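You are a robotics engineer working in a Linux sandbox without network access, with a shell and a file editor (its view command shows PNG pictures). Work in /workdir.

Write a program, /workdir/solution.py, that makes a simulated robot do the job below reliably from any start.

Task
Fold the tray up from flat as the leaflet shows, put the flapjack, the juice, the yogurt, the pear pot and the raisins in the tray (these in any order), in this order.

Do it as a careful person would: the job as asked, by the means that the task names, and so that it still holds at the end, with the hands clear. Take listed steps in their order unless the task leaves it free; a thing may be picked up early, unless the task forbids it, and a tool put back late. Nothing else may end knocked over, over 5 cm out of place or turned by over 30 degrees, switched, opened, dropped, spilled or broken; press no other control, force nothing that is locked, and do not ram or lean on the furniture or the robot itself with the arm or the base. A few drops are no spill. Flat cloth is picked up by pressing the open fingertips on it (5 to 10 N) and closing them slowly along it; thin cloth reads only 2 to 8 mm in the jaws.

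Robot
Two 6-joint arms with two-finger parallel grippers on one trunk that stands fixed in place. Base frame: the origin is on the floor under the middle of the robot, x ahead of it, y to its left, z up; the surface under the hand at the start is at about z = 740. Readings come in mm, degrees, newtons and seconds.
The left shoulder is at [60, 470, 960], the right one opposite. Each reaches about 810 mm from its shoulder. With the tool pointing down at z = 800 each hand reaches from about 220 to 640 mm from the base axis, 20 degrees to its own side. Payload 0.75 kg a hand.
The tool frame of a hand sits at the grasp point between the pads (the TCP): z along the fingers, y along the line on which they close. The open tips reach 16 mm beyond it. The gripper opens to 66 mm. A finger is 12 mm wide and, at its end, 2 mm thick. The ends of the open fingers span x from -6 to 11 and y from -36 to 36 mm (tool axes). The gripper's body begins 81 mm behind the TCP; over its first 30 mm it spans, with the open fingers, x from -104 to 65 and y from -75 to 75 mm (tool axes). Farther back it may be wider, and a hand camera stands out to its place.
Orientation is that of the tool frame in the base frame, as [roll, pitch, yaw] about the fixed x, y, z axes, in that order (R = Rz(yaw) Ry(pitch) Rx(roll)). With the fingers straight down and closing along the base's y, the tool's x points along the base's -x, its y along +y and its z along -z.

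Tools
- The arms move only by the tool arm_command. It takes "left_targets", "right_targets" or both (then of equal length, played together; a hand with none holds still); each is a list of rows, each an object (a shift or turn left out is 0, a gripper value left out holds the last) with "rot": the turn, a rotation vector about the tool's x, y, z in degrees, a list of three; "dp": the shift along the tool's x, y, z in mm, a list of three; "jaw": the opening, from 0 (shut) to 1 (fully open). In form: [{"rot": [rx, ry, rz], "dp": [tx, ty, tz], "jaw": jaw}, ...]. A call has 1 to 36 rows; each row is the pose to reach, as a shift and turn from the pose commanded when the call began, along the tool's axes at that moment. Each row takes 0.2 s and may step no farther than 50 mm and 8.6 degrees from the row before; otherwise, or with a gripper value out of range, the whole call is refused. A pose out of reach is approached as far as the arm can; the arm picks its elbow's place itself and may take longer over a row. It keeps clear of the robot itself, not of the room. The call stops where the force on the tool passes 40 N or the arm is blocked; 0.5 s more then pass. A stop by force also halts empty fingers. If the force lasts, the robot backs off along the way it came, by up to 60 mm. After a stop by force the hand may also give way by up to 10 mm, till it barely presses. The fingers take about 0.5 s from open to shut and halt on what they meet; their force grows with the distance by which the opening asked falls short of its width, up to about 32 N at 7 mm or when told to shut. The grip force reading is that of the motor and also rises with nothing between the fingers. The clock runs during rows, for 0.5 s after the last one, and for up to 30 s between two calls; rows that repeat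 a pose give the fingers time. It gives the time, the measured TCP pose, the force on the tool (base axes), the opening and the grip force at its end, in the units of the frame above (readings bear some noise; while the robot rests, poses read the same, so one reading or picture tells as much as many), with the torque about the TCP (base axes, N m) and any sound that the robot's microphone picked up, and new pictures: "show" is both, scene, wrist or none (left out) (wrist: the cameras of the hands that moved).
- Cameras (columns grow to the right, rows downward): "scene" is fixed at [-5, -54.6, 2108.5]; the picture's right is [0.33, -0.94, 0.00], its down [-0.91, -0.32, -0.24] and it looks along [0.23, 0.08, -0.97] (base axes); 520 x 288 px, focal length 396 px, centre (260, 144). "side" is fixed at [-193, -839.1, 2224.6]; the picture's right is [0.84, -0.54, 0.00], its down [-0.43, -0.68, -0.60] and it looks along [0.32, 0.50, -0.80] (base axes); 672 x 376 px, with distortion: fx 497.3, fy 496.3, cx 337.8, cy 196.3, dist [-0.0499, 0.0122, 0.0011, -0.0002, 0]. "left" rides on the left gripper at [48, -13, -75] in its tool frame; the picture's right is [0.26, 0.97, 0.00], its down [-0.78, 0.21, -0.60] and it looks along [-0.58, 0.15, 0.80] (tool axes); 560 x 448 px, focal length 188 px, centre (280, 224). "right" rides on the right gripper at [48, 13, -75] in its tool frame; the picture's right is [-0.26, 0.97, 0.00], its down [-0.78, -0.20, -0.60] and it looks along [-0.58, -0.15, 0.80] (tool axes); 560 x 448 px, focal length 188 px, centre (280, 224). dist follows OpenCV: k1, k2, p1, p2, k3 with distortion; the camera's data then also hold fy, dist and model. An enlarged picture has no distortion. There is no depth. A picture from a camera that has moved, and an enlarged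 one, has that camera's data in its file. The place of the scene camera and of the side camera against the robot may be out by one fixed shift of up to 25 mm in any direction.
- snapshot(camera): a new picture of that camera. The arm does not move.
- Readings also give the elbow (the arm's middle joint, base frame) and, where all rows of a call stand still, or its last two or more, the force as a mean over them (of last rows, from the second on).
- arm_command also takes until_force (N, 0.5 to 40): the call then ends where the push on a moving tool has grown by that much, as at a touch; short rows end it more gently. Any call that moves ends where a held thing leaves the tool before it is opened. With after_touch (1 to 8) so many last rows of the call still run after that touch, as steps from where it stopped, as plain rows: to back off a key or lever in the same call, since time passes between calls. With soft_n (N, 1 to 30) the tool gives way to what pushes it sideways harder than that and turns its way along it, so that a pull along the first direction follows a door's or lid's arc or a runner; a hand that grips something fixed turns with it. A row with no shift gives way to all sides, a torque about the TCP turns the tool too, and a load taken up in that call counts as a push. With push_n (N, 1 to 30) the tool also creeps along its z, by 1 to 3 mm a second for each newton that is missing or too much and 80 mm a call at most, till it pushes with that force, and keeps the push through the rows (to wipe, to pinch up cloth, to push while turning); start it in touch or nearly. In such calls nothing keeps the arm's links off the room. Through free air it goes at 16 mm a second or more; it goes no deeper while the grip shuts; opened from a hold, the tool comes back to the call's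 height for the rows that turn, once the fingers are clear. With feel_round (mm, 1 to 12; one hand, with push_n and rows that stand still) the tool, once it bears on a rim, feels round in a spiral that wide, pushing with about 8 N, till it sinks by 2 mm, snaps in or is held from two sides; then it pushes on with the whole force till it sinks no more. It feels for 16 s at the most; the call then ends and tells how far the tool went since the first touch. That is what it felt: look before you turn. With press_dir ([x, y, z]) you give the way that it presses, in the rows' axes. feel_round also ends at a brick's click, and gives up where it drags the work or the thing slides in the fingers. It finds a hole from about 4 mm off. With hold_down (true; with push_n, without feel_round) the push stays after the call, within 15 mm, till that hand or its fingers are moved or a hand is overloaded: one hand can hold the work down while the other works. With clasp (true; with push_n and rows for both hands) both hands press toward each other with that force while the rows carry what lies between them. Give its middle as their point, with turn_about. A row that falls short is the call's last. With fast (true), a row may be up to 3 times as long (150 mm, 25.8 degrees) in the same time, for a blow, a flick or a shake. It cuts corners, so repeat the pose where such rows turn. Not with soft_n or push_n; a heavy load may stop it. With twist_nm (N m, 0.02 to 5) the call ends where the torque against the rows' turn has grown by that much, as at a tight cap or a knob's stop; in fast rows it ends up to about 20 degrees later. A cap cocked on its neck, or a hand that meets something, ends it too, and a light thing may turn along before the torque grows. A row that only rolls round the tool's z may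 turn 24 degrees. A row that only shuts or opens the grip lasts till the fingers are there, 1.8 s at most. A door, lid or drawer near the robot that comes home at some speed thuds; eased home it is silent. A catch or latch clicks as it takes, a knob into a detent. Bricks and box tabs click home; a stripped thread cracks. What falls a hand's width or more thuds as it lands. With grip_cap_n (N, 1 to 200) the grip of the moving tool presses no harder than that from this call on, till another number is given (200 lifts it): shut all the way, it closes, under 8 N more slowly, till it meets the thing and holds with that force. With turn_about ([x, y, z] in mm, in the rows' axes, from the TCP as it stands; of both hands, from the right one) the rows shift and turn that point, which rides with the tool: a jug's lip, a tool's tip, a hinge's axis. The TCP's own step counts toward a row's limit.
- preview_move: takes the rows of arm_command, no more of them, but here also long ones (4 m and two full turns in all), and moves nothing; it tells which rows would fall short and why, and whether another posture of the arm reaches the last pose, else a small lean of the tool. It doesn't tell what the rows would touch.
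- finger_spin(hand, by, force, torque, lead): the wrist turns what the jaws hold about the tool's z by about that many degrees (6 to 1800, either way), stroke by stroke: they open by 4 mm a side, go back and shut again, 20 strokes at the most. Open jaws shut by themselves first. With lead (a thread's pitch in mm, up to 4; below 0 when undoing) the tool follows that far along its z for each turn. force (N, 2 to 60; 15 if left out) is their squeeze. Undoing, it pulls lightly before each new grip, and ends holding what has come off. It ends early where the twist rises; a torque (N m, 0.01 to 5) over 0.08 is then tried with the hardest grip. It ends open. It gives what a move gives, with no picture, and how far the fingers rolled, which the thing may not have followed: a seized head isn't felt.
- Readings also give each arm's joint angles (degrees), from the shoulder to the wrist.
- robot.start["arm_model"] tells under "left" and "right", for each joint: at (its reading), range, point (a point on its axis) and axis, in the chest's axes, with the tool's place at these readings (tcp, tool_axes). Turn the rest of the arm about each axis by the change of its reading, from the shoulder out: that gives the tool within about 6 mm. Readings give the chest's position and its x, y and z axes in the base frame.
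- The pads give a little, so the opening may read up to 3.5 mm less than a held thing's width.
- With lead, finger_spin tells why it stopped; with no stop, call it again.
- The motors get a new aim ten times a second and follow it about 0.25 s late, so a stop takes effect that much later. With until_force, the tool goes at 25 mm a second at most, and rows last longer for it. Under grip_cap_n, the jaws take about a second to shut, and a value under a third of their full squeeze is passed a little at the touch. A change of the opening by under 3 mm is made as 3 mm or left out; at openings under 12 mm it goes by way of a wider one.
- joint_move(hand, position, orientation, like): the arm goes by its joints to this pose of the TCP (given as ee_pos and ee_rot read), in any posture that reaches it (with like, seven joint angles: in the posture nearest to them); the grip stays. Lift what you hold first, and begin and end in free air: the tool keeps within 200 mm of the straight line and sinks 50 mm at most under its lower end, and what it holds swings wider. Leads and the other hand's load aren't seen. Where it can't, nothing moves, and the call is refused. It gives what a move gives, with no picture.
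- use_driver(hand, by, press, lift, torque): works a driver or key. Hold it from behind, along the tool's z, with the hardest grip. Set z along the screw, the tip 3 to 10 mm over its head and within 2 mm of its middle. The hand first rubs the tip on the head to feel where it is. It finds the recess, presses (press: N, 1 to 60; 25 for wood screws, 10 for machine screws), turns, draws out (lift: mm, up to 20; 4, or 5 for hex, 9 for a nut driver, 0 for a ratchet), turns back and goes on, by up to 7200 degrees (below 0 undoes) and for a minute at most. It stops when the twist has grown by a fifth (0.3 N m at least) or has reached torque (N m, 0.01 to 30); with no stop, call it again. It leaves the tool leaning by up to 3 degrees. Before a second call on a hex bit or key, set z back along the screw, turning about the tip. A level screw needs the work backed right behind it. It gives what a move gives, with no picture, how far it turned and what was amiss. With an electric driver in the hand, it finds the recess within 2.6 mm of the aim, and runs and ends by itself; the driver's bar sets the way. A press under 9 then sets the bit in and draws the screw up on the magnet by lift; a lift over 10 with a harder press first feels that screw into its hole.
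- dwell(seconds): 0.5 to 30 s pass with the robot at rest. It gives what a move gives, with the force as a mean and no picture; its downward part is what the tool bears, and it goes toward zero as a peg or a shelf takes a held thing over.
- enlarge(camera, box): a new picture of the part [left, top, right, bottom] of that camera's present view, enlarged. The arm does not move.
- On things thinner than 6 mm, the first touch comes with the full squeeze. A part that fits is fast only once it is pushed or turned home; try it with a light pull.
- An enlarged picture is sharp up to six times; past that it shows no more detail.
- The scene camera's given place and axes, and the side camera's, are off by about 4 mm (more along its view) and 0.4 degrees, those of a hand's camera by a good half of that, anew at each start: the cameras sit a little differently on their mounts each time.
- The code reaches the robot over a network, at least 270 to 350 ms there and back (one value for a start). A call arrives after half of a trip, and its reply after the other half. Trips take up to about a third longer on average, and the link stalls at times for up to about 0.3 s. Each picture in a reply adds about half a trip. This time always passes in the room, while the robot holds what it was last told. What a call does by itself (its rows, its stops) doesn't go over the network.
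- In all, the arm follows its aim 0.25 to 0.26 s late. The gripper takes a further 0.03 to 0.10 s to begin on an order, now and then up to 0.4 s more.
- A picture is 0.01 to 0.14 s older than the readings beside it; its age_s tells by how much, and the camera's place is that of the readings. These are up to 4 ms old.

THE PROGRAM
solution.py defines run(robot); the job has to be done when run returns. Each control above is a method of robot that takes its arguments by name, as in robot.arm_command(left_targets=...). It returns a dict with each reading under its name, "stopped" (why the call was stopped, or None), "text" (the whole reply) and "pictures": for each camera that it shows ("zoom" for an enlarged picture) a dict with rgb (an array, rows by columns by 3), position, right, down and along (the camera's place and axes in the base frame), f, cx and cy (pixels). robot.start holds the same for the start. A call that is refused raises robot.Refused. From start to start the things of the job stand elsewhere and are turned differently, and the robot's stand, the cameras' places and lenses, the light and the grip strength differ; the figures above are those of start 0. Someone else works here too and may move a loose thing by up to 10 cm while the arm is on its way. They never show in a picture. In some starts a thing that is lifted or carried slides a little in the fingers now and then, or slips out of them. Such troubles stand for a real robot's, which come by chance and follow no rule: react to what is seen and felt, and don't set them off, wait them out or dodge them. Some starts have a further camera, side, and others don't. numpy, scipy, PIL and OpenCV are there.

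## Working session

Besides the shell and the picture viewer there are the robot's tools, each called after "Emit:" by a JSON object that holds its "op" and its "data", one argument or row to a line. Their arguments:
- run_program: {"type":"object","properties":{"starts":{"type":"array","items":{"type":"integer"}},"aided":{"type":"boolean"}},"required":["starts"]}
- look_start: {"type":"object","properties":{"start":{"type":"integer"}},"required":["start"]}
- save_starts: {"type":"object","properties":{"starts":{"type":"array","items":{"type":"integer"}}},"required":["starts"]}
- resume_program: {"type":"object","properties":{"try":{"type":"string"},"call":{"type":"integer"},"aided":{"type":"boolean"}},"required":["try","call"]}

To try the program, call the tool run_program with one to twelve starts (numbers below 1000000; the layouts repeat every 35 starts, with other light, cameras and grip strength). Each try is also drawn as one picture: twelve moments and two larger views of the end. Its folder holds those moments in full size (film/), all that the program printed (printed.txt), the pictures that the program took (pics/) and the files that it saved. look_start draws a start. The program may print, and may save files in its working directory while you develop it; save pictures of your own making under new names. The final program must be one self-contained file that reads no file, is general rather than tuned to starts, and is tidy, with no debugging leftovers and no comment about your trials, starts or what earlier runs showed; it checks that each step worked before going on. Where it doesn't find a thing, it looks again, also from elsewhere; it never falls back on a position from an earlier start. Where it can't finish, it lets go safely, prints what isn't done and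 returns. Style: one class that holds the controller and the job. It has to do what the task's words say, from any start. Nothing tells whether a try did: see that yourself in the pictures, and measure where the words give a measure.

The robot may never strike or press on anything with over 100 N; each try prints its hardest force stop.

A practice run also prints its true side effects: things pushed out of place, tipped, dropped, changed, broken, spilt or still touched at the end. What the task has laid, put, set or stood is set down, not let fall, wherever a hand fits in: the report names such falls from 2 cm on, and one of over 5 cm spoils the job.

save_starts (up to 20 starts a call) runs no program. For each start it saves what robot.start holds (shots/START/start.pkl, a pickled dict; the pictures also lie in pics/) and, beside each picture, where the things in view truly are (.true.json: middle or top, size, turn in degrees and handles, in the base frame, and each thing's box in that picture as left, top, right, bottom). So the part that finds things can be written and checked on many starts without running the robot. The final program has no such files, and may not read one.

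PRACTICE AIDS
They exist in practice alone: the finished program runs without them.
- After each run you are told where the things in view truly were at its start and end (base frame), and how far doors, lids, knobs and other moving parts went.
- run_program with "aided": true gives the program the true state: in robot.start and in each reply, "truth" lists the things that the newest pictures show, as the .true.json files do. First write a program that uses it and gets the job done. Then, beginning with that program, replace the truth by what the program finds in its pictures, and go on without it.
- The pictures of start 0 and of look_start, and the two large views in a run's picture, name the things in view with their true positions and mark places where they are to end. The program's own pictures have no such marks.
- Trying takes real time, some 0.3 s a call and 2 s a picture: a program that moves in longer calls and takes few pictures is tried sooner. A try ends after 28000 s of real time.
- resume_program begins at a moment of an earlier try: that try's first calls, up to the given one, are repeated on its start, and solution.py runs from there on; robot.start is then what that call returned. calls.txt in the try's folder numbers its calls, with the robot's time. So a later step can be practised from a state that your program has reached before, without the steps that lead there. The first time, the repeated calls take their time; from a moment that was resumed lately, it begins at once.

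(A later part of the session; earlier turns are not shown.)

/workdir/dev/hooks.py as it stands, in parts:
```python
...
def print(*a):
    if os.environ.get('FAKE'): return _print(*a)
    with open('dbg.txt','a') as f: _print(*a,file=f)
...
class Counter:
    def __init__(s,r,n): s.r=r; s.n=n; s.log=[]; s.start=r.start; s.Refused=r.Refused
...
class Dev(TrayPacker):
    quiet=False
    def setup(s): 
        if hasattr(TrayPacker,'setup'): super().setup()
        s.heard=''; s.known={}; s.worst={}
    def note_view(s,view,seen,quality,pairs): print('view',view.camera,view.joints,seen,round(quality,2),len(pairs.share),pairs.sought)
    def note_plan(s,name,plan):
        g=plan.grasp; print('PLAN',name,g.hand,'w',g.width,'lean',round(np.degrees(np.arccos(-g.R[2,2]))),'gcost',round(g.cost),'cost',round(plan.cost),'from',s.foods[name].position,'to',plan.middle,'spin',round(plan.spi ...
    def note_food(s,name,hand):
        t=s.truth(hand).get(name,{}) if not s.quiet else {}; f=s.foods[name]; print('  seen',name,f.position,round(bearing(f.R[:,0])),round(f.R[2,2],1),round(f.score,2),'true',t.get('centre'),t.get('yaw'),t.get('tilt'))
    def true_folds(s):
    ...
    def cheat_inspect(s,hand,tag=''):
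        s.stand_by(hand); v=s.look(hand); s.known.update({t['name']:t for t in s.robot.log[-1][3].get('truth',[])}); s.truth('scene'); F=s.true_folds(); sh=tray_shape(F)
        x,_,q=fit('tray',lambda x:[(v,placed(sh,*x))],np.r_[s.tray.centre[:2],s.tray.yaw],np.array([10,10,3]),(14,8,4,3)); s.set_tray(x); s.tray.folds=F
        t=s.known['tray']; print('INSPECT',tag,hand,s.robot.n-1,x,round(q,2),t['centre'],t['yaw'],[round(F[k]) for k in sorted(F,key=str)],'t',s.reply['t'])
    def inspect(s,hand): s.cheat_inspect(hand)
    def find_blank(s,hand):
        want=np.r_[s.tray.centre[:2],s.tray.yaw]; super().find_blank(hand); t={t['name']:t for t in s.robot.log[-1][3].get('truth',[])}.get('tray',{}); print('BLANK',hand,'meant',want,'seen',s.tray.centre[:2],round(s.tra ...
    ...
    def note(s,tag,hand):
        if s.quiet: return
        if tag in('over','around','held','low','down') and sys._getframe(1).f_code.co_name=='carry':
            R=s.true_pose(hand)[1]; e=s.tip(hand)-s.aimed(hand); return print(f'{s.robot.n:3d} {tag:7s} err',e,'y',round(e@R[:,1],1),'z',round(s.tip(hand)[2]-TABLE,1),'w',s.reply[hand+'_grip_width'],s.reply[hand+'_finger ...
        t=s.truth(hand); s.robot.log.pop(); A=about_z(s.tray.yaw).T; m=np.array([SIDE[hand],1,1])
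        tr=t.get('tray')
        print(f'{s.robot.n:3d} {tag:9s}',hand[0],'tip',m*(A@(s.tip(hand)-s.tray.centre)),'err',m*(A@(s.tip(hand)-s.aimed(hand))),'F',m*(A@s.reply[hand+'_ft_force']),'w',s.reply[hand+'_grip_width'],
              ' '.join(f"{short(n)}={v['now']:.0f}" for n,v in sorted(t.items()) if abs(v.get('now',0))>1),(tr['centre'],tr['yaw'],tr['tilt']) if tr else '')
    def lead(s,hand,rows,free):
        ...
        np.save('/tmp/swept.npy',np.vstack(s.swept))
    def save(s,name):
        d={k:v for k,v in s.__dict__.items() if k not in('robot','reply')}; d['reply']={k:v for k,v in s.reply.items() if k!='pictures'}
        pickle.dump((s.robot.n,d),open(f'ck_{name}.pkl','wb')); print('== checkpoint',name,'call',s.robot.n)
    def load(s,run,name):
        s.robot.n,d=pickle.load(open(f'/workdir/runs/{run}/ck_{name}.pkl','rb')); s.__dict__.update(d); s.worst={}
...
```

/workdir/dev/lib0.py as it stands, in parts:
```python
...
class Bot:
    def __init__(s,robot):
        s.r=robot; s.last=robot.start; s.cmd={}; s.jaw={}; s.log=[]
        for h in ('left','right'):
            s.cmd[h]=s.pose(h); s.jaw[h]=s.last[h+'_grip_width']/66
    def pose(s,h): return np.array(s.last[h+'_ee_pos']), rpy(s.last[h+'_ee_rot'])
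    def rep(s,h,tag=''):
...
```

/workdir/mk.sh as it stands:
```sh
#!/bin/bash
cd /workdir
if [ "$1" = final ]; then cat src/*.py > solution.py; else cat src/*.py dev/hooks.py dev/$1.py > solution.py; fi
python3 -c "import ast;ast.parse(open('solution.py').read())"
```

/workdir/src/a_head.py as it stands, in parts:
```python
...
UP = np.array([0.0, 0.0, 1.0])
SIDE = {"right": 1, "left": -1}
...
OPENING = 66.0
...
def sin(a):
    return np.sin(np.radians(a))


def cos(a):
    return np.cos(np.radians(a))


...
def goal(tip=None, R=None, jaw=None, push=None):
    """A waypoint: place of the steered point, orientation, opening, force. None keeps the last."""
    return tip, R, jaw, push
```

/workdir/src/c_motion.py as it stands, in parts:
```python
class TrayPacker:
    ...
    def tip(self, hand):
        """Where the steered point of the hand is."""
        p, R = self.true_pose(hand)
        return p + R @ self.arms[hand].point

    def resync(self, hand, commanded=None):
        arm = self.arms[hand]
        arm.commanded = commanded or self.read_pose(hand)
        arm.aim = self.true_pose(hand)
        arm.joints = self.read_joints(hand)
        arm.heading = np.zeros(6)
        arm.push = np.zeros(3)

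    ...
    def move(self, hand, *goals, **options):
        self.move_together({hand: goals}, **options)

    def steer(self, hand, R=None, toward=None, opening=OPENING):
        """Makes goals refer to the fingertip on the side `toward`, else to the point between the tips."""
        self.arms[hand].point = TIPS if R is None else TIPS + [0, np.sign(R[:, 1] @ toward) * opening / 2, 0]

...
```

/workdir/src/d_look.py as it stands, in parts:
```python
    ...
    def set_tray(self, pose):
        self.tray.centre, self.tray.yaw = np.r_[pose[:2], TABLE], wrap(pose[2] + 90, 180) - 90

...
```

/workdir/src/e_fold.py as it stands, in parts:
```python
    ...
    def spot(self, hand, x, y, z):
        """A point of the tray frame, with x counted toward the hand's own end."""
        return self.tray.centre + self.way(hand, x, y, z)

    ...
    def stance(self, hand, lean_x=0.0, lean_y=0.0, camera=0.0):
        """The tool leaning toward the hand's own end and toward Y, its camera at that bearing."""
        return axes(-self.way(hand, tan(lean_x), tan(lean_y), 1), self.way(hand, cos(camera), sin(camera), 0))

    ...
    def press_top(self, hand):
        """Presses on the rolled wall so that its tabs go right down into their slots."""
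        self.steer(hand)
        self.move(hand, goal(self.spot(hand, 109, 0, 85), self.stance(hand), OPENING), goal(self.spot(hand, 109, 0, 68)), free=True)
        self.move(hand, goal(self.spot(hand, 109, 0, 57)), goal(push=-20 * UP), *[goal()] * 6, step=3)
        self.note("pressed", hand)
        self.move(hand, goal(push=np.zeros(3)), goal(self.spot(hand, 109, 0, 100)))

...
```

```bash
cd /workdir; tail -12 runs/048_start23/dbg.txt | cut -c1-200; echo; grep -n "BLANK\|dragged\|checkpoint" runs/048_start27/dbg.txt | cut -c1-200; sed -n '/checkpoint slid/,$p' runs/048_start27/dbg.txt | grep -v "^INSPECT" | sed 's/(\[.*//' | cut -c1-190 | head -64
```

```text
 53 over    err [-1.1 -0.6 -1.5] y 1.1 z 111.5 w 61.9 0.1
 54 around  err [-0.4  0.7  0.7] y 0.5 z 72.7 w 61.9 0.1
 55 held    err [-1.   1.2 -2.3] y 1.0 z 69.7 w 37.2 6.9
 57 low     err [ 2.8 -1.5  7.3] y -3.0 z 89.0 w 37.4 7.3
 58 down    err [3.4 0.3 4.4] y -3.5 z 72.6 w 37.6 7.6
  seen juice [481.6 372.1 792.5] 89 1.0 0.95 true [485.0, 371.0, 792.0] -92.0 0
PLAN yogurt right w 42 lean 0 gcost 3 cost 10 from [ 327.6 -366.5  783. ] to [ 260. -360.  783.] spin 0 lift 25 t 102.0
 69 over    err [ 0.3 -1.   0.6] y -1.1 z 94.6 w 65.9 0.0
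 70 around  err [ 0.7 -0.6 -0.3] y -0.7 z 30.7 w 65.9 0.0
 71 held    err [ 0.2 -1.1 -1.1] y -1.1 z 29.9 w 40.9 4.8
   !! 72 stopped in row 8 (right hand): the held thing left the tool; the commanded pose is now the measured one
SETBACK a move ended early: stopped in row 8 (right hand): the held thing left the tool; the commanded pose is now the measured one

2:== checkpoint survey call 54
38:133 dragged   r tip [198.7 -94.   -0.2] err [-4.3 -3.6 -0.2] F [2.  9.3 4. ] w 3.1  ([351.0, -252.0, 741.0], -88.0, 0)
39:BLANK right meant [ 361.5 -257.   -90. ] seen [ 345.9 -253.4] -88.0 [351.0, -252.0, 742.0] -88.0 t 223.4
40:142 dragged   r tip [-192.8   61.9    3.1] err [-6.4  2.4  0.1] F [ 9.8 -6.6 17.7] w 3.6  ([406.0, -43.0, 741.0], -88.0, 0)
41:BLANK right meant [398. -45. -88.] seen [401.9 -44.6] -87.7 [406.0, -43.0, 741.0] -88.0 t 246.2
42:== checkpoint slid call 148
266:== checkpoint folded call 763
== checkpoint slid call 148
STEP lift_ear ('right', 1)
158 peel in   r tip [177.7  99.6   1.5] err [-4.8  2.6  1.5] F [ 8.1 -3.1 -0.2] w 66.0  
160 peel up   r tip [162.2  99.   44.7] err [-0.1  2.  -6.9] F [10.2 -6.3  5. ] w 66.0 rbe=38 
STEP start_wall ('right', 1)
167 pinch     r tip [150.8 100.4   2.9] err [ 0.8 -1.1 -1.6] F [ 2.4 -1.2  1.9] w 43.4 rbe=14 
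169 turned    r tip [151.8  90.9  20.2] err [ 1.8  0.7 -2.3] F [-0.8  1.8  0. ] w 43.4 bw=49 rbe=9 
STEP raise_wall ('right', 1)
176 behind    r tip [ 92.3 137.3   3.6] err [ 0.3 -1.9 -2.4] F [0.1 0.4 2.6] w 66.0 bw=21 rbe=12 
178 upright   r tip [93.8 83.9 37.6] err [ 1.8  4.5 -4.8] F [-5.2 10.4 -4.8] w 66.0 bw=80 rbe=12 
180 fork      r tip [93.3 87.6 44.9] err [-1.7  3.6  3.9] F [-0.2 -2.6  1.4] w 66.0 bw=88 rbe=-32 
183 over      r tip [96.  49.8 30. ] err [4.  7.3 5.6] F [-0.2  9.3  3.2] w 66.0 bw=137 lbe=-4 rbe=-10 
STEP lift_ear ('right', -1)
201 peel in   r tip [178.1 -93.4   1.1] err [-4.4  3.6  1.1] F [12.2 -6.1 -1.4] w 66.0 bw=82 
203 peel up   r tip [160.3 -93.3  48.4] err [-2.1  3.7 -3.2] F [11.1 -2.9  6.8] w 66.0 bw=82 rfe=41 
STEP start_wall ('right', -1)
210 pinch     r tip [ 149.1 -101.     4.3] err [-0.9  0.5 -0.2] F [1.4 0.1 0.9] w 43.4 bw=82 rfe=16 
212 turned    r tip [149.4 -89.7  23.1] err [-0.6  0.5  0.5] F [ 2.9 -5.6  3.1] w 43.4 bw=82 fw=50 rfe=16 
STEP raise_wall ('right', -1)
219 behind    r tip [  91.2 -140.1    6.3] err [-0.8 -1.   0.3] F [0.  1.1 2.5] w 66.0 bw=82 fw=21 rfe=18 
221 upright   r tip [ 92.1 -83.6  40.8] err [ 0.1 -4.2 -1.6] F [ 4.3 -9.4  2.4] w 66.0 bw=82 fw=82 rbe=-10 rfe=18 
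223 fork      r tip [ 91.2 -86.9  41.6] err [-3.8 -2.9  0.6] F [-6.8 -0.1 -2. ] w 66.0 bw=82 fw=90 rfe=-32 
226 over      r tip [ 93.  -47.6  25.8] err [ 1.  -5.1  1.4] F [ 10.5 -15.6  15.8] w 66.0 bw=82 fw=145 rbe=-10 rfe=-23 
STEP fold_ear ('right', 1)
234 ear over  r tip [78.5 43.5 31.9] err [ 1.9  1.3 -0.1] F [ 3.4 -4.4  2.1] w 0.0 bw=81 fw=88 rbe=140 rfe=-9 
STEP fold_ear ('right', -1)
243 ear over  r tip [ 77.2 -39.5  32.3] err [0.6 2.6 0.3] F [ 4.  -3.5  1.7] w 0.0 bw=78 fw=88 rbe=79 rfe=140 
STEP fold_ear ('left', 1)
262 ear over  l tip [77.5 42.6 31. ] err [ 0.9  0.4 -1. ] F [ 5.3 -4.4  2.8] w 0.0 bw=82 fw=85 lbe=140 rbe=79 rfe=79 
STEP fold_ear ('left', -1)
271 ear over  l tip [ 77.8 -41.7  31.3] err [ 1.3  0.5 -0.7] F [ 5.9 -3.5  1.7] w 0.0 bw=78 fw=88 lbe=80 lfe=143 rbe=79 rfe=79 
STEP lift_flap ('left',)
280 peel in   l tip [222.7   2.6   0.2] err [-1.8  2.6  0.2] F [10.5 -3.9 -0.8] w 66.0 bw=78 fw=86 lbe=80 lfe=81 rbe=79 rfe=79 
282 peel up   l tip [196.7   4.3  47.6] err [ 2.5  4.3 -2.8] F [11.1 -3.   5.5] w 66.0 bw=78 fw=86 lbe=84 lfe=81 liw=19 lwt=39 rbe=79 rfe=79 
STEP raise_end ('left',)
289 under     l tip [218.8   1.6   6. ] err [-1.2  1.6  1. ] F [ 2.5 -2.3  2. ] w 66.0 bw=78 fw=86 lbe=80 lfe=81 liw=4 lwt=15 rbe=79 rfe=79 
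291 curled    l tip [170.9   3.3  34.8] err [ 7.2  3.3 -2.1] F [10.1 -2.6  2.4] w 66.0 bw=78 fw=86 lbe=80 lfe=81 liw=10 low=24 lwt=30 rbe=79 rfe=79 
293 low       l tip [186.9   1.9   8.6] err [ 0.5  1.9 -0.4] F [-0.4  0.5  0.9] w 66.0 bw=78 fw=86 lbe=80 lfe=81 liw=8 low=11 lwt=20 rbe=79 rfe=79 
295 under2    l tip [157.3   2.8  17.7] err [ 3.9  2.8 -1.6] F [ 6.9 -3.6  0.9] w 66.0 bw=78 fw=86 lbe=80 lfe=81 liw=8 low=29 lwt=21 rbe=79 rfe=79 
297 end up    l tip [114.3   2.2  42.3] err [3.5 2.2 0.2] F [ 6.9 -3.5  2.3] w 66.0 bw=78 fw=84 lbe=91 lfe=90 liw=6 low=90 lwt=17 rbe=79 rfe=79 
STEP lock_end ('left',)
306 low       l tip [104.7  -0.2   8.7] err [-4.8 -0.2  0.7] F [ 2.4 -3.4  2.4] w 55.1 bw=83 fw=83 lbe=89 lfe=89 liw=85 low=88 lwt=60 rbe=79 rfe=79 
308 pinched   l tip [109.1  -1.2   5.7] err [-0.7 -1.2 -2.3] F [ 9.1 -6.3 10.5] w 8.1 bw=84 fw=84 lbe=90 lfe=90 liw=116 low=90 lwt=64 rbe=79 rfe=79 
310 down      l tip [109.3  -1.2   5.6] err [ 0.2  0.  -0.1] F [ 4.5 -4.6 -6.8] w 8.1 bw=84 fw=84 lbe=90 lfe=90 liw=115 low=90 lwt=64 rbe=79 rfe=79 
312 off       l tip [108.2  -3.6  73.5] err [ 0.2 -3.6 -6.5] F [-0.5 -0.6 -2.6] w 40.0 bw=82 fw=84 lbe=82 lfe=83 liw=67 low=52 lwt=36 rbe=79 rfe=79 
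319 pressed   l tip [106.3  -1.   57. ] err [-2.7 -1.   0. ] F [-11.5   6.5  23.2] w 65.5 bw=86 fw=86 lbe=84 lfe=84 liw=85 low=52 lwt=36 rbe=79 rfe=79 
STEP lock_end ('left',)
330 low       l tip [109.8   1.    6.7] err [ 0.3  1.  -1.3] F [ 4.5 -4.   2.7] w 54.9 bw=79 fw=84 lbe=81 lfe=85 liw=67 low=58 lwt=36 rbe=79 rfe=79 
332 pinched   l tip [109.8   0.9   6.4] err [-0.   0.9 -1.6] F [ 5.8 -3.3  8.4] w 40.3 bw=78 fw=84 lbe=84 lfe=86 liw=83 low=67 lwt=18 rbe=79 rfe=79 
334 down      l tip [110.4   0.7   6.2] err [ 0.7 -0.2 -0.2] F [ 2.9 -4.2 -6.9] w 40.3 bw=78 fw=84 lbe=83 lfe=86 liw=84 low=66 lwt=17 rbe=79 rfe=79 
   !! 335 stopped in row 6 (left hand): the arm was blocked (hand on something outside); the commanded pose is now the measured one
SETBACK a move ended early: stopped in row 6 (left hand): the arm was blocked (hand on something outside); the commanded pose is now the measured one
STEP lock_end ('left',)
355 low       l tip [112.    1.1   6. ] err [ 2.5  1.1 -2. ] F [ 5.2 -3.3  2.3] w 54.3 bw=78 fw=83 lbe=80 lfe=83 liw=61 low=56 lwt=32 rbe=79 rfe=79 
357 pinched   l tip [111.9   1.    6.1] err [ 2.1  1.  -1.9] F [ 8.3 -5.1  2.7] w 38.5 bw=77 fw=82 lbe=83 lfe=85 liw=72 low=66 lwt=18 rbe=79 rfe=79 
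359 down      l tip [114.9   0.9   4.9] err [ 3.1 -0.2 -1.2] F [ 2.6 -2.5 -2.1] w 37.7 bw=77 fw=82 lbe=82 lfe=84 liw=72 low=62 lwt=20 rbe=79 rfe=79 
361 off       l tip [110.2  -0.8  74.6] err [ 2.2 -0.8 -5.4] F [-0.3  0.7 -2.6] w 39.8 bw=77 fw=82 lbe=80 lfe=82 liw=53 low=52 lwt=28 rbe=79 rfe=79 
368 pressed   l tip [107.2  -1.6  57.8] err [-1.8 -1.6  0.8] F [-6.3  3.5 19.2] w 65.0 bw=85 fw=86 lbe=86 lfe=83 liw=84 low=48 lwt=36 rbe=79 rfe=79 
STEP lock_end ('left',)
379 low       l tip [110.5   0.3   6. ] err [ 1.   0.3 -2. ] F [ 5.7 -3.7  1.5] w 54.3 bw=78 fw=84 lbe=81 lfe=84 liw=67 low=59 lwt=36 rbe=79 rfe=79 
381 pinched   l tip [109.9   0.1   6.6] err [ 0.1  0.1 -1.4] F [ 6.5 -4.2  9.3] w 40.0 bw=78 fw=84 lbe=84 lfe=86 liw=83 low=68 lwt=17 rbe=79 rfe=79 
383 down      l tip [109.   -0.4   6.9] err [-0.9 -0.5  0.4] F [ 3.5 -2.7 -8.6] w 39.8 bw=78 fw=84 lbe=84 lfe=86 liw=85 low=69 lwt=14 rbe=79 rfe=79 
385 off       l tip [110.5   0.6  72.4] err [ 2.5  0.6 -7.6] F [ 1.2 -0.3 -3.2] w 37.4 bw=78 fw=83 lbe=80 lfe=83 liw=53 low=52 lwt=26 rbe=79 rfe=79 
392 pressed   l tip [106.7  -1.9  56.7] err [-2.3 -1.9 -0.3] F [-3.4  2.8 20. ] w 65.5 bw=87 fw=87 lbe=86 lfe=84 liw=87 low=44 lwt=37 rbe=79 rfe=79 
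```

```bash
cd /workdir && grep -n "^INSPECT" runs/048_start27/dbg.txt | sed -n '14,19p' | cut -c1-160; tail -8 runs/048_start15/dbg.txt | cut -c1-160; python3 - <<'EOF'
h=open('dev/hooks.py').read()
h=h.replace("    def inspect(s,hand): s.cheat_inspect(hand)\n","    def inspect(s,hand): s.cheat_inspect(hand); s.save(str(s.robot.n),False)\n")
h=h.replace("def save(s,name):","def save(s,name,say=True):").replace("; print('== checkpoint',name,'call',s.robot.n)","\n        if say: print('== checkpoint',name,'call',s.robot.n)")
h=h.replace(""",(tr['centre'],tr['yaw'],tr['tilt']) if tr else '')""",""",('|',*map(int,tr['centre']),int(tr['yaw'])) if tr and s.full else '')""").replace("    quiet=False\n","    quiet=False; full=False\n")
open('dev/hooks.py','w').write(h)
open('dev/h1.py','w').write('''def roll(j,hand,w=48,cap=10,z0=22):
    def outer(x,z,lean): return goal(j.spot(hand,x-w/2*cos(lean),0,z+w/2*sin(lean)),j.stance(hand,lean,0,-90),w)
    j.steer(hand)
    j.move(hand,outer(235,90,50),outer(225,38,50),free=True)
    j.move(hand,outer(185,38,50),outer(150,44,50),step=15); j.note('a',hand)
    j.move(hand,outer(130,46,50),outer(116,42,50),step=7); j.note('b',hand)
    j.move(hand,outer(116,33,40),outer(116,26,28),step=7,angle=4); j.note('c',hand)
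    j.move(hand,outer(117,z0,14),outer(119,z0,0),step=7,angle=4); j.note('d',hand)
    for k in range(3):
        try: j.move(hand,goal(j.spot(hand,109.8,0,z0),jaw=14),goal(jaw=0),goal(),goal(),step=4,grip_cap_n=cap); break
        except Setback as e: print(e)
    j.note('pinched',hand); print(j.reply[hand+'_finger_force'])
    j.move(hand,goal(push=-14*UP)); j.note('push',hand)
    j.move(hand,goal(j.spot(hand,109.8,0,z0-7)),step=2); j.note('down1',hand)
    j.move(hand,goal(j.spot(hand,109.8,0,7)),step=2); j.note('down2',hand)
    j.move(hand,goal(j.tip(hand),push=np.zeros(3)),goal(jaw=30),goal(),goal(j.spot(hand,108,0,80)),grip_cap_n=200); j.note('off',hand)
def exp(j):
    j.load('048_start27','slid'); j.robot.n=302; j.reply=j.robot.start; j.resync('left'); j.resync('right'); h='left'
    j.inspect(h); j.inspect(h); roll(j,h); j.inspect(h)
''')
EOF
./mk.sh h1
```

```text
89:INSPECT  left 285 [393.  -41.4 -88.5] 0.57 [398.0, -42.0, 741.0] -88.0 [81, 80, 79, 79, 19, 0, 0, 0, 39, 1, 86, 78] t 538.9
96:INSPECT  left 301 [392.9 -41.6 -88.5] 0.38 [398.0, -42.0, 741.0] -88.0 [82, 80, 79, 79, 6, 0, 90, 0, 17, 1, 84, 78] t 566.7
102:INSPECT  left 315 [393.4 -42.1 -88.5] 0.52 [398.0, -42.0, 741.0] -88.0 [83, 82, 79, 79, 67, 0, 52, 0, 36, 1, 84, 82] t 590.0
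104:INSPECT  left 322 [393.1 -40.8 -88.5] 0.52 [398.0, -42.0, 741.0] -88.0 [84, 81, 79, 79, 85, 0, 52, 0, 36, 1, 86, 82] t 603.5
105:INSPECT  left 325 [393.1 -40.7 -88.5] 0.52 [398.0, -42.0, 741.0] -88.0 [84, 81, 79, 79, 85, 0, 52, 0, 36, 1, 86, 82] t 605.6
112:INSPECT  left 343 [390.4 -41.6 -87.7] 0.74 [396.0, -41.0, 741.0] -87.0 [83, 80, 79, 79, 60, 0, 52, 0, 29, 1, 84, 78] t 638.6
PLAN juice left w 38 lean 0 gcost 6 cost 10 from [389.4 285.3 792.5] to [380.  380.  792.5] spin 0 lift 25 t 76.8
 53 over    err [-0.  -0.5 -0.2] y 0.2 z 112.8 w 62.1 0.0
 54 around  err [-0.2 -1.1 -0.4] y 0.5 z 71.6 w 62.1 0.1
 55 held    err [-1.3 -2.2 -1.8] y 1.9 z 70.2 w 37.4 7.4
 57 low     err [-0.9  2.3 -0.1] y 0.2 z 82.1 w 37.4 7.1
 58 down    err [ 0.5 -0.9  1.2] y -0.2 z 69.8 w 37.4 7.1
  seen juice [381.5 381.3 792.5] 107 1.0 0.81 true [385.0, 377.0, 792.0] -74.0 0
SETBACK the raisins does not stay in one place
```

Emit:
{"op": "resume_program", "data": {
  "try": "048_start27",
  "call": 302,
  "aided": true
}}

```text
start 27: the program crashed; ended at 568 s after 0 calls; force stops 0; side effects: togo is still touched; picture: runs/049_start27/film.png
truly, at the start (base frame, mm): tray middle [409.0, -243.0, 741.0], turned -57.0 degrees; flapjack middle [380.0, -602.0, 751.0], turned 102.0 degrees; tray inside top [413.0, -241.0, 743.0], turned -57.0 degrees; juice middle [230.0, 170.0, 792.0], turned -96.0 degrees; yogurt middle [260.0, -460.0, 783.0], turned -173.0 degrees; pear pot middle [370.0, -457.0, 764.0], turned 58.0 degrees; raisins middle [356.0, 271.0, 776.0], turned 121.0 degrees; tray left inner wall middle [301.0, -75.0, 741.0], turned to 0.0 degrees (shut 90.0, open 0.0); tray left wall top middle [317.0, -100.0, 741.0], turned to 0.0 degrees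 (shut 90.0, open 0.0); tray left outer wall middle [333.0, -125.0, 741.0], turned to 0.0 degrees (shut 90.0, open 0.0); tray left back ear middle [416.0, -66.0, 741.0], turned to 0.0 degrees (shut 90.0, open 0.0); tray left front ear middle [245.0, -177.0, 741.0], turned to 0.0 degrees (shut 90.0, open 0.0); tray front wall middle [323.0, -299.0, 741.0], turned to 0.0 degrees (shut 90.0, open 0.0); tray right front ear middle [402.0, -419.0, 741.0], turned to 0.0 degrees (shut 90.0, open 0.0); tray back wall middle [496.0, -187.0, 741.0], turned to 0.0 degrees (shut 90.0, open 0.0); tray right outer wall middle [485.0, -360.0, 741.0], turned to 0.0 degrees (shut 90.0, open 0.0)
truly, at the end (base frame, mm): tray middle [398.0, -42.0, 741.0], turned -88.0 degrees; flapjack middle [380.0, -602.0, 751.0], turned 102.0 degrees; tray inside top [402.0, -42.0, 743.0], turned -88.0 degrees; juice middle [285.0, 381.0, 792.0], turned -80.0 degrees; yogurt middle [266.0, -538.0, 783.0], turned -173.0 degrees; pear pot middle [508.0, -598.0, 764.0], turned 59.0 degrees; raisins middle [285.0, 259.0, 776.0], turned 106.0 degrees; tray back wall middle [480.0, -40.0, 768.0], turned to 77.6 degrees (shut 90.0, open 0.0); tray front wall middle [319.0, -45.0, 768.0], turned to 83.6 degrees (shut 90.0, open 0.0); tray right back ear middle [451.0, -157.0, 773.0], turned to 78.9 degrees (shut 90.0, open 0.0); tray right front ear middle [356.0, -160.0, 770.0], turned to 79.1 degrees (shut 90.0, open 0.0); tray right outer wall middle [403.0, -182.0, 742.0], turned to 0.1 degrees (shut 90.0, open 0.0); tray right wall top middle [403.0, -212.0, 742.0], turned to 0.6 degrees (shut 90.0, open 0.0); tray left front ear middle [349.0, 71.0, 770.0], turned to 82.3 degrees (shut 90.0, open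 0.0); tray left back ear middle [443.0, 75.0, 773.0], turned to 79.6 degrees (shut 90.0, open 0.0); tray right inner wall middle [404.0, -241.0, 742.0], turned to 0.0 degrees (shut 90.0, open 0.0)
truly, parts that move: tray left inner wall turns from 90 (shut) to 0 (open) degrees: 0 at the start, 0 to 18.7 on the way, 6.3 at the end; tray left wall top turns from 90 (shut) to 0 (open) degrees: 0 at the start, 0 to 39.3 on the way, 17.1 at the end; tray left outer wall turns from 90 (shut) to 0 (open) degrees: 0 at the start, 0 to 90.5 on the way, 90.5 at the end; tray left back ear turns from 90 (shut) to 0 (open) degrees: 0 at the start, -6.1 to 140.1 on the way, 79.6 at the end; tray left front ear turns from 90 (shut) to 0 (open) degrees: 0 at the start, -13.5 to 143.4 on the way, 82.3 at the end; tray front wall turns from 90 (shut) to 0 (open) degrees: 0 at the start, 0 to 147 on the way, 83.6 at the end; tray right front ear turns from 90 (shut) to 0 (open) degrees: 0 at the start, -32.5 to 140 on the way, 79.1 at the end; tray back wall turns from 90 (shut) to 0 (open) degrees: 0 at the start, 0 to 137.5 on the way, 77.6 at the end
Traceback (most recent call last):
  File "solution.py", line 1360, in run
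    job=Dev(Counter(robot,0))
  File "solution.py", line 441, in __init__
    picture, (p, R) = robot.start["pictures"][hand], self.read_pose(hand)
                      ~~~~~~~~~~~~~~~~~~~~~~~^^^^^^
KeyError: 'right'
```

```bash
cd /workdir && cat > last.sh <<'EOF'
#!/bin/bash
cd /workdir; n=$(ls runs | tail -1 | cut -d_ -f1); for d in runs/${n}_*; do echo "--- $d"; cut -c1-${W:-190} $d/dbg.txt | grep -E "${1:-.}"; done
EOF
chmod +x last.sh; ./last.sh
```

```text
--- runs/049_start27cut: runs/049_start27/dbg.txt: No such file or directory
```

```bash
cd /workdir && python3 - <<'EOF'
h=open('dev/hooks.py').read()
h=h.replace("    def setup(s): \n","    def __init__(s,robot):\n        if all(h in robot.start.get('pictures',{}) for h in SIDE): super().__init__(robot)\n        else: s.robot=robot\n    def setup(s): \n")
open('dev/hooks.py','w').write(h)
EOF
./mk.sh h1
```

```text
(no output)
```

Emit:
{"op": "resume_program", "data": {
  "try": "048_start27",
  "call": 302,
  "aided": true
}}

```text
start 27: the program ran to its end; ended at 601 s after 27 calls; force stops 0; side effects: togo is still touched; picture: runs/050_start27/film.png
truly, at the start (base frame, mm): tray middle [409.0, -243.0, 741.0], turned -57.0 degrees; flapjack middle [380.0, -602.0, 751.0], turned 102.0 degrees; tray inside top [413.0, -241.0, 743.0], turned -57.0 degrees; juice middle [230.0, 170.0, 792.0], turned -96.0 degrees; yogurt middle [260.0, -460.0, 783.0], turned -173.0 degrees; pear pot middle [370.0, -457.0, 764.0], turned 58.0 degrees; raisins middle [356.0, 271.0, 776.0], turned 121.0 degrees; tray left inner wall middle [301.0, -75.0, 741.0], turned to 0.0 degrees (shut 90.0, open 0.0); tray left wall top middle [317.0, -100.0, 741.0], turned to 0.0 degrees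 (shut 90.0, open 0.0); tray left outer wall middle [333.0, -125.0, 741.0], turned to 0.0 degrees (shut 90.0, open 0.0); tray left back ear middle [416.0, -66.0, 741.0], turned to 0.0 degrees (shut 90.0, open 0.0); tray left front ear middle [245.0, -177.0, 741.0], turned to 0.0 degrees (shut 90.0, open 0.0); tray front wall middle [323.0, -299.0, 741.0], turned to 0.0 degrees (shut 90.0, open 0.0); tray right front ear middle [402.0, -419.0, 741.0], turned to 0.0 degrees (shut 90.0, open 0.0); tray back wall middle [496.0, -187.0, 741.0], turned to 0.0 degrees (shut 90.0, open 0.0); tray right outer wall middle [485.0, -360.0, 741.0], turned to 0.0 degrees (shut 90.0, open 0.0)
truly, at the end (base frame, mm): tray middle [389.0, -14.0, 741.0], turned -88.0 degrees; flapjack middle [380.0, -602.0, 751.0], turned 102.0 degrees; tray inside top [393.0, -14.0, 743.0], turned -88.0 degrees; juice middle [285.0, 381.0, 792.0], turned -80.0 degrees; yogurt middle [266.0, -538.0, 783.0], turned -173.0 degrees; pear pot middle [508.0, -598.0, 764.0], turned 59.0 degrees; raisins middle [285.0, 259.0, 776.0], turned 106.0 degrees; tray left outer wall middle [384.0, 120.0, 759.0], turned to 41.3 degrees (shut 90.0, open 0.0); tray left wall top middle [384.0, 141.0, 780.0], turned to 23.5 degrees (shut 90.0, open 0.0); tray left inner wall middle [384.0, 124.0, 802.0], turned to 68.8 degrees (shut 90.0, open 0.0); tray left front ear middle [340.0, 100.0, 770.0], turned to 81.4 degrees (shut 90.0, open 0.0); tray left back ear middle [432.0, 104.0, 771.0], turned to 79.6 degrees (shut 90.0, open 0.0); tray right back ear middle [439.0, -129.0, 771.0], turned to 78.5 degrees (shut 90.0, open 0.0); tray right front ear middle [347.0, -132.0, 770.0], turned to 78.6 degrees (shut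 90.0, open 0.0); tray right outer wall middle [393.0, -154.0, 742.0], turned to 0.5 degrees (shut 90.0, open 0.0); tray back wall middle [469.0, -11.0, 768.0], turned to 82.0 degrees (shut 90.0, open 0.0)
truly, parts that move: tray left inner wall turns from 90 (shut) to 0 (open) degrees: 0 at the start, 0 to 121.2 on the way, 68.8 at the end; tray left wall top turns from 90 (shut) to 0 (open) degrees: 0 at the start, 0 to 44.6 on the way, 23.5 at the end; tray left outer wall turns from 90 (shut) to 0 (open) degrees: 0 at the start, 0 to 92.2 on the way, 41.3 at the end; tray left back ear turns from 90 (shut) to 0 (open) degrees: 0 at the start, 0 to 99.2 on the way, 79.6 at the end; tray left front ear turns from 90 (shut) to 0 (open) degrees: 0 at the start, 0 to 106.8 on the way, 81.4 at the end; tray front wall turns from 90 (shut) to 0 (open) degrees: 0 at the start, 0 to 83.6 on the way, 83.5 at the end; tray right front ear turns from 90 (shut) to 0 (open) degrees: 0 at the start, 0 to 79.1 on the way, 78.6 at the end; tray back wall turns from 90 (shut) to 0 (open) degrees: 0 at the start, 0 to 83.4 on the way, 82 at the end
SETBACK the left arm was stopped: stopped (left hand): the arm was blocked; the commanded pose is now the measured one
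```

```bash
cd /workdir && ./last.sh
```

```text
--- runs/050_start27
INSPECT  left 304 [393.1 -41.8 -88.5] 0.4 [398.0, -42.0, 741.0] -88.0 [82, 80, 79, 79, 0, 0, 0, 0, 0, 1, 84, 78] t 568.8
INSPECT  left 307 [392.2 -41.2 -88.5] 0.37 [398.0, -42.0, 741.0] -88.0 [82, 80, 79, 79, 0, 0, 0, 0, 0, 1, 84, 78] t 570.9
311 a         l tip [136.1   1.2  59.7] err [ 1.5  1.2 -2.7] F [ 3.8 -2.9  1.3] w 48.1 bw=78 fw=83 lbe=87 lfe=88 liw=6 low=79 lwt=18 rbe=79 rfe=79 
313 b         l tip [104.1   1.9  56.9] err [ 3.5  1.9 -3.5] F [ 6.8 -2.8  3.6] w 48.1 bw=78 fw=83 lbe=99 lfe=107 liw=13 low=92 lwt=36 rbe=79 rfe=79 
315 c         l tip [94.3  4.4 44.6] err [-0.5  4.4  7.3] F [ 7.1 -2.4 10.1] w 48.4 bw=79 fw=83 lbe=99 lfe=106 liw=51 low=92 lwt=45 rbe=79 rfe=79 
317 d         l tip [92.8 -4.3 19.2] err [-2.2 -4.3 -2.8] F [ 2.6 -3.7  2.4] w 48.6 bw=81 fw=83 lbe=89 lfe=89 liw=78 low=85 lwt=44 rbe=79 rfe=79 
319 pinched   l tip [103.8  -8.9  12. ] err [ -6.   -8.9 -10. ] F [-15.5   5.5  -0.1] w 41.9 bw=82 fw=83 lbe=89 lfe=89 liw=96 low=86 lwt=35 rbe=79 rfe=79 
9.1
321 push      l tip [111.2 -12.3   3.1] err [  1.4 -12.3 -18.9] F [-10.3   1.1   3.7] w 34.6 bw=83 fw=83 lbe=89 lfe=89 liw=113 low=88 lwt=33 rbe=79 rfe=79 
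323 down1     l tip [110.4 -12.2   2.8] err [  0.6 -12.2 -12.2] F [-4.  -2.7 11.8] w 33.0 bw=83 fw=83 lbe=89 lfe=89 liw=113 low=88 lwt=33 rbe=79 rfe=79 
325 down2     l tip [110.2 -12.    2.7] err [  0.4 -12.   -4.3] F [ 2.3 -6.3 21.2] w 32.8 bw=83 fw=83 lbe=89 lfe=89 liw=113 low=88 lwt=33 rbe=79 rfe=79 
327 off       l tip [113.6 -13.9  30.3] err [  5.6 -13.9 -49.7] F [-16.1   7.1 -23.8] w 31.2 bw=83 fw=84 lbe=90 lfe=90 liw=121 low=89 lwt=28 rbe=79 rfe=79 
   !! 329 stopped (left hand): the arm was blocked; the commanded pose is now the measured one
SETBACK the left arm was stopped: stopped (left hand): the arm was blocked; the commanded pose is now the measured one
```

```bash
cd /workdir && for r in 035 036 037 038 039 040 041 042 043; do echo "--- $r"; cat runs/${r}_start31/printed.txt runs/${r}_start31/dbg.txt 2>/dev/null | grep -E "rwt=[3-9][0-9]|rwt=1[0-9][0-9]|click" | sed -E 's/\(\[.*//; s/ +/ /g; s/l[bf]e=-?[0-9]+ //g' | cut -c1-170 | tail -9; done
```

```text
--- 035
138 roll0 r tip [131.2 0.5 59. ] err [ 0. 0.5 -0.7] F [ 1.7 0.5 -2. ] w 65.8 bw=80 fw=82 rbe=87 rfe=88 riw=4 row=80 rwt=33 
140 roll r tip [96.4 1.3 51.7] err [0.8 1.3 0.2] F [ 4.1 -2. 3.7] w 65.8 bw=80 fw=82 rbe=95 rfe=95 riw=9 row=91 rwt=52 
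142 roll r tip [91.4 2.4 41.9] err [-1.4 2.4 0.5] F [ 3.5 -4.5 4.6] w 52.4 bw=83 fw=83 rbe=97 rfe=97 riw=21 row=91 rwt=72 
144 roll r tip [94.7 1.2 31. ] err [-1.6 1.2 2.4] F [ 3.3 -3.1 4.8] w 39.4 bw=86 fw=86 rbe=92 rfe=92 riw=25 row=90 rwt=98 
147 roll r tip [98.2 1.8 22.9] err [-1.8 1.8 1.9] F [-4.7 5. 0. ] w 31.5 bw=86 fw=86 rbe=91 rfe=91 riw=44 row=90 rwt=99 
149 roll r tip [101.5 2.3 19.3] err [-1.5 2.3 4.3] F [-0.9 1.9 8.9] w 23.1 bw=86 fw=86 rbe=90 rfe=90 riw=58 row=90 rwt=99 
151 roll r tip [103.2 1.1 20.1] err [-6.3 1.1 7.1] F [-4.9 4.2 -1.8] w 18.5 bw=86 fw=86 rbe=90 rfe=90 riw=79 row=89 rwt=86 
153 pinched r tip [103.6 1.3 20.1] err [-5.9 1.3 7.1] F [-4.8 2.3 -1.6] w 17.7 bw=86 fw=86 rbe=90 rfe=90 riw=80 row=89 rwt=85 
156 done r tip [210.6 -2.7 156. ] err [0. 0. 0.] F [-2.6 4. 0.3] w 39.6 bw=85 fw=86 riw=43 rwt=58 
--- 036
138 roll0 r tip [131.2 0.5 59. ] err [ 0. 0.5 -0.7] F [ 1.7 0.5 -2. ] w 65.8 bw=80 fw=82 rbe=87 rfe=88 riw=4 row=80 rwt=33 
140 roll r tip [96.4 1.3 51.7] err [0.8 1.3 0.2] F [ 4.1 -2. 3.7] w 65.8 bw=80 fw=82 rbe=95 rfe=95 riw=9 row=91 rwt=52 
142 roll r tip [91.4 2.4 41.9] err [-1.4 2.4 0.5] F [ 3.5 -4.5 4.6] w 52.4 bw=83 fw=83 rbe=97 rfe=97 riw=21 row=91 rwt=72 
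144 roll r tip [94.7 1.2 31. ] err [-1.6 1.2 2.4] F [ 3.3 -3.1 4.8] w 39.4 bw=86 fw=86 rbe=92 rfe=92 riw=25 row=90 rwt=98 
147 roll r tip [96.4 0.9 8. ] err [-1.6 0.9 1. ] F [-4.1 5. -0.9] w 36.8 bw=86 fw=86 rbe=90 rfe=90 riw=49 row=90 rwt=99 
149 roll r tip [98.7 -0.1 9.3] err [-3.3 -0.1 2.3] F [-4.9 4.1 -3.8] w 27.3 bw=86 fw=86 rbe=90 rfe=90 riw=60 row=89 rwt=98 
151 roll r tip [105.9 0.9 12. ] err [-3.6 0.9 4. ] F [-5.1 4. -3.7] w 8.6 bw=86 fw=86 rbe=90 rfe=90 riw=109 row=90 rwt=71 
153 pinched r tip [105.9 0.9 12. ] err [-3.6 0.9 4. ] F [-2.9 2.5 -3.3] w 8.3 bw=86 fw=86 rbe=90 rfe=90 riw=109 row=90 rwt=71 
156 done r tip [210.5 -2.8 155.7] err [0. 0. 0.] F [-2.6 4.2 -1. ] w 40.3 bw=85 fw=86 riw=61 rwt=57 
--- 037
146 roll r tip [95.5 2.6 10.2] err [-2.5 2.6 3.2] F [ 2.2 -0.6 5.1] w 38.4 bw=86 fw=86 rbe=92 rfe=92 riw=47 row=90 rwt=99 
149 roll r tip [100.7 1.1 8.7] err [-1.3 1.1 1.7] F [ 1.1 1.6 -4.1] w 27.0 bw=86 fw=86 rbe=90 rfe=90 riw=60 row=90 rwt=98 
151 roll r tip [106.4 1.3 11.2] err [-3.1 1.3 3.2] F [-4.2 2.8 -3.2] w 8.6 bw=86 fw=86 rbe=90 rfe=90 riw=110 row=90 rwt=70 
153 pinched r tip [106.4 1.3 11.2] err [-3.1 1.3 3.2] F [-2.3 1.7 -3.6] w 8.5 bw=86 fw=86 rbe=90 rfe=90 riw=110 row=90 rwt=71 
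155 down12 r tip [108. -0.7 10.3] err [ 1.6 -2. -0.9] F [ 4.4 -3.1 5.5] w 8.5 bw=86 fw=86 rbe=90 rfe=90 riw=109 row=90 rwt=72 
157 cap12 r tip [108. -0.7 10.3] err [ 1.6 -2. -0.9] F [ 4.7 -3.3 4.8] w 8.5 bw=86 fw=86 rbe=90 rfe=90 riw=109 row=90 rwt=72 
159 down20 r tip [108.2 -0.7 10.1] err [ 1.7 -2. -1.1] F [-3.7 5. 13.1] w 8.5 bw=86 fw=86 rbe=90 rfe=90 riw=108 row=90 rwt=72 
161 cap5 r tip [107.4 -0.1 11.9] err [ 1. -1.4 0.7] F [ 3.3 -2.3 -4. ] w 8.5 bw=86 fw=86 rbe=90 rfe=90 riw=108 row=90 rwt=72 
165 done r tip [210.7 -2.5 155.9] err [0. 0. 0.] F [-1.9 3.9 -0.9] w 40.4 bw=86 fw=86 riw=109 row=90 rwt=70 
--- 038
172 touch r tip [109.3 -0.6 57.5] err [ 0.3 -0.6 -1.5] F [-0.2 0.7 3.4] w 66.0 bw=86 fw=86 rbe=90 rfe=90 riw=109 row=90 rwt=70 
174 press6 r tip [109.2 -0.6 57.3] err [ 0.2 -0.6 -1.7] F [-1.5 0.9 12.8] w 66.0 bw=86 fw=86 rbe=90 rfe=90 riw=108 row=90 rwt=70 
176 press12 r tip [109.3 -0.6 57.3] err [ 0.3 -0.6 -1.7] F [-1.5 1.2 16. ] w 66.0 bw=86 fw=86 rbe=90 rfe=90 riw=108 row=90 rwt=70 
178 press18 r tip [109.4 -0.6 57.2] err [ 0.4 -0.6 -1.8] F [-2.6 2.9 21.3] w 66.0 bw=86 fw=86 rbe=90 rfe=90 riw=108 row=90 rwt=70 
180 press24 r tip [109.6 -0.5 57.1] err [ 0.6 -0.5 -1.9] F [-3.5 3.2 27.7] w 66.0 bw=86 fw=86 rbe=90 rfe=90 riw=108 row=90 rwt=70 
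182 press30 r tip [109.9 -0.3 57. ] err [ 0.9 -0.3 -2. ] F [-5.2 4.5 36. ] w 66.0 bw=86 fw=86 rbe=90 rfe=90 riw=108 row=90 rwt=70 
185 done r tip [210.4 -1.9 155.8] err [0. 0. 0.] F [-2.6 4.1 -0.8] w 66.0 bw=86 fw=86 riw=108 row=90 rwt=70 
--- 039
--- 040
173 near r tip [90.6 2. 28.4] err [-5.4 2. 6.4] F [ 0.5 0.1 -2.9] w 40.4 bw=86 fw=86 rbe=90 rfe=90 riw=102 row=90 rwt=77 
175 push8 r tip [108.9 -3.2 20.4] err [ 4.9 -3.2 -1.6] F [-10.8 3.4 -0.3] w 41.9 bw=86 fw=86 rbe=90 rfe=90 riw=102 row=90 rwt=79 
177 drag5 r tip [110.3 -4.7 19.8] err [ 6.3 -4.7 -2.2] F [-9.9 3. 2.1] w 42.1 bw=86 fw=86 rbe=90 rfe=90 riw=101 row=90 rwt=80 
179 drag10 r tip [110.8 -4.8 19.6] err [ 6.8 -4.8 -2.4] F [-13.9 4. 6.3] w 42.2 bw=86 fw=86 rbe=90 rfe=90 riw=100 row=90 rwt=80 
 !! 180 heard: click, click
 NEW heard: click, click
181 drag15 r tip [113.7 -7.3 16.8] err [ 9.7 -7.3 -5.2] F [-14. 3.2 8. ] w 42.2 bw=86 fw=87 rbe=90 rfe=90 riw=100 row=90 rwt=80 
183 drag20 r tip [114.9 -8.9 13.3] err [10.9 -8.9 -8.7] F [-13.1 3. 7.4] w 42.2 bw=87 fw=87 rbe=90 rfe=90 riw=100 row=90 rwt=80 
185 off r tip [105.9 -8.6 15.4] err [-0.9 0.2 2.1] F [-3.2 3.8 -2.7] w 40.4 bw=87 fw=87 rbe=90 rfe=90 riw=98 row=90 rwt=81 
--- 041
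153 roll r tip [123.2 0.8 10.1] err [-4.7 0.8 -1.6] F [ 2.5 -3.1 2.1] w 66.0 bw=86 fw=86 rbe=90 rfe=90 riw=58 row=89 rwt=97 
155 up r tip [117.4 -1.8 75.2] err [-0.6 -1.8 -4.8] F [-0.8 -0. -2.5] w 65.9 bw=85 fw=86 rbe=84 rfe=85 riw=34 row=52 rwt=57 
159 touch r tip [108.5 -0.5 58.4] err [-0.5 -0.5 0.4] F [ 0.1 -2.6 7.3] w 65.9 bw=85 fw=86 rbe=83 rfe=84 riw=42 row=50 rwt=74 
161 press6 r tip [108.8 -0.3 57.7] err [-0.2 -0.3 -0.3] F [-0.6 -3.6 11.9] w 65.9 bw=86 fw=86 rbe=84 rfe=84 riw=44 row=50 rwt=73 
163 press12 r tip [108.5 -0.2 56.5] err [-0.5 -0.2 -1.5] F [-4.1 2.5 13.5] w 65.9 bw=86 fw=86 rbe=84 rfe=84 riw=46 row=50 rwt=72 
165 press18 r tip [109. -0.4 55.8] err [ 0. -0.4 -2.2] F [-4.8 3.6 15.7] w 65.9 bw=87 fw=87 rbe=85 rfe=85 riw=47 row=49 rwt=72 
167 press24 r tip [109. -0.4 55.4] err [ 0. -0.4 -2.6] F [-4. 0.9 20.8] w 65.9 bw=87 fw=87 rbe=85 rfe=85 riw=48 row=49 rwt=72 
170 done r tip [210.3 -2.3 156.4] err [0. 0. 0.] F [-2.2 4.1 0.1] w 65.9 bw=85 fw=86 riw=34 rwt=57 
172 later r tip [210.7 -3.1 156.4] err [ 0.5 -0.8 0. ] F [-2.9 4.7 -1.1] w 65.9 bw=85 fw=86 riw=34 rwt=57 
--- 042
139 low r tip [105.4 -1.1 6.9] err [-4.1 -1.1 -0.1] F [ 1.2 -2.3 2.9] w 54.9 bw=86 fw=86 rbe=90 rfe=90 riw=50 row=88 rwt=98 
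141 pinch r tip [109.2 0.2 5.8] err [-0.6 0.2 -1.2] F [ 7. -6.3 9.2] w 8.5 bw=86 fw=86 rbe=90 rfe=90 riw=109 row=90 rwt=71 
 !! 142 heard: click, click
143 down r tip [109.2 0.4 4. ] err [ 0. 0.1 -1.8] F [-4.4 4.3 18.8] w 8.5 bw=87 fw=87 rbe=90 rfe=90 riw=100 row=90 rwt=81 
--- 043
141 pinch r tip [109.5 -1. 7.9] err [-0.3 -1. -1.1] F [-0.3 1.2 -0.3] w 8.5 bw=86 fw=86 rbe=90 rfe=90 riw=110 row=90 rwt=70 
143 down r tip [109.7 -1.3 6. ] err [ 0.2 -0.3 -2. ] F [-7.3 7.8 14.6] w 8.6 bw=86 fw=86 rbe=90 rfe=90 riw=100 row=90 rwt=80 
146 open r tip [109.6 -1.4 6.2] err [ 0.1 -0.4 -1.8] F [ 1.4 -1.6 0.2] w 19.5 bw=87 fw=87 rbe=90 rfe=90 riw=99 row=90 rwt=80 
148 zero r tip [109.6 -1.4 6.2] err [ 0.1 -0.4 -1.8] F [ 0.7 -1. 0. ] w 19.5 bw=87 fw=87 rbe=90 rfe=90 riw=99 row=90 rwt=80 
150 up10 r tip [114.6 -6.5 1.8] err [ 5.1 -5.5 -6.1] F [-8.3 8.9 7.7] w 20.4 bw=88 fw=88 rbe=90 rfe=90 riw=100 row=90 rwt=81 
152 up10 r tip [115.3 -12.7 1.9] err [ 5.8 -11.7 -6.1] F [-10.4 8.1 -2.9] w 20.7 bw=88 fw=88 rbe=90 rfe=90 riw=100 row=90 rwt=81 
154 up10 r tip [117.3 -18.1 4.5] err [ 7.8 -17.1 -3.4] F [-10.9 5. -6.4] w 20.8 bw=88 fw=88 rbe=90 rfe=90 riw=100 row=90 rwt=81 
156 up10 r tip [118.1 -20. 11.9] err [ 8.6 -19. 4. ] F [-11.5 4.2 -8.3] w 20.9 bw=88 fw=88 rbe=90 rfe=90 riw=100 row=90 rwt=81 
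```

```bash
cd /workdir && cat > dev/h1.py <<'EOF'
def roll(j,hand):
    def finger(x, z, lean, opening=OPENING):
        R = j.stance(hand, lean, 0, -90)
        return goal(j.spot(hand, x + opening / 2 * cos(lean), 0, z - opening / 2 * sin(lean)), R, opening)
    j.steer(hand)
    j.move(hand, finger(205, 125, 50), finger(195, 72, 50), free=True)
    j.move(hand, finger(160, 76, 50), finger(135, 88, 50), finger(110, 95, 50), step=15)
    for w in ([(90,92,50),(75,82,50)],[(68,68,44)],[(67,54,33,59)],[(69,42,22,52)],[(74,30,12,44)],[(82,20,4,36)],[(88,11,0,30)]):
        j.move(hand,*(finger(*a) for a in w),step=7,angle=4); j.note(str(w[-1][1]),hand)
    j.move(hand,goal(j.spot(hand,109.8,0,12),jaw=0),goal(),goal(),step=4)
    j.note('pinched',hand); print(j.reply[hand+'_finger_force'])
    j.move(hand,goal(j.tip(hand),push=-27*UP),goal()); j.note('push',hand)
    for cap in (20,14,10,7):
        j.move(hand,goal(),goal(),goal(),grip_cap_n=cap); j.note(f'cap{cap} {j.reply[hand+"_finger_force"]}',hand)
    j.move(hand,goal(j.tip(hand),push=-3*UP),goal(jaw=30),goal(),goal(push=np.zeros(3)),goal(j.spot(hand,108,0,80)),grip_cap_n=200); j.note('off',hand)
def exp(j):
    j.load('048_start27','slid'); j.robot.n=302; j.reply=j.robot.start; j.resync('left'); j.resync('right'); h='left'
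    j.inspect(h); j.set_tray([393,-41.6,-88.5]); roll(j,h); j.inspect(h); j.press_top(h)
EOF
./mk.sh h1
```

```text
(no output)
```

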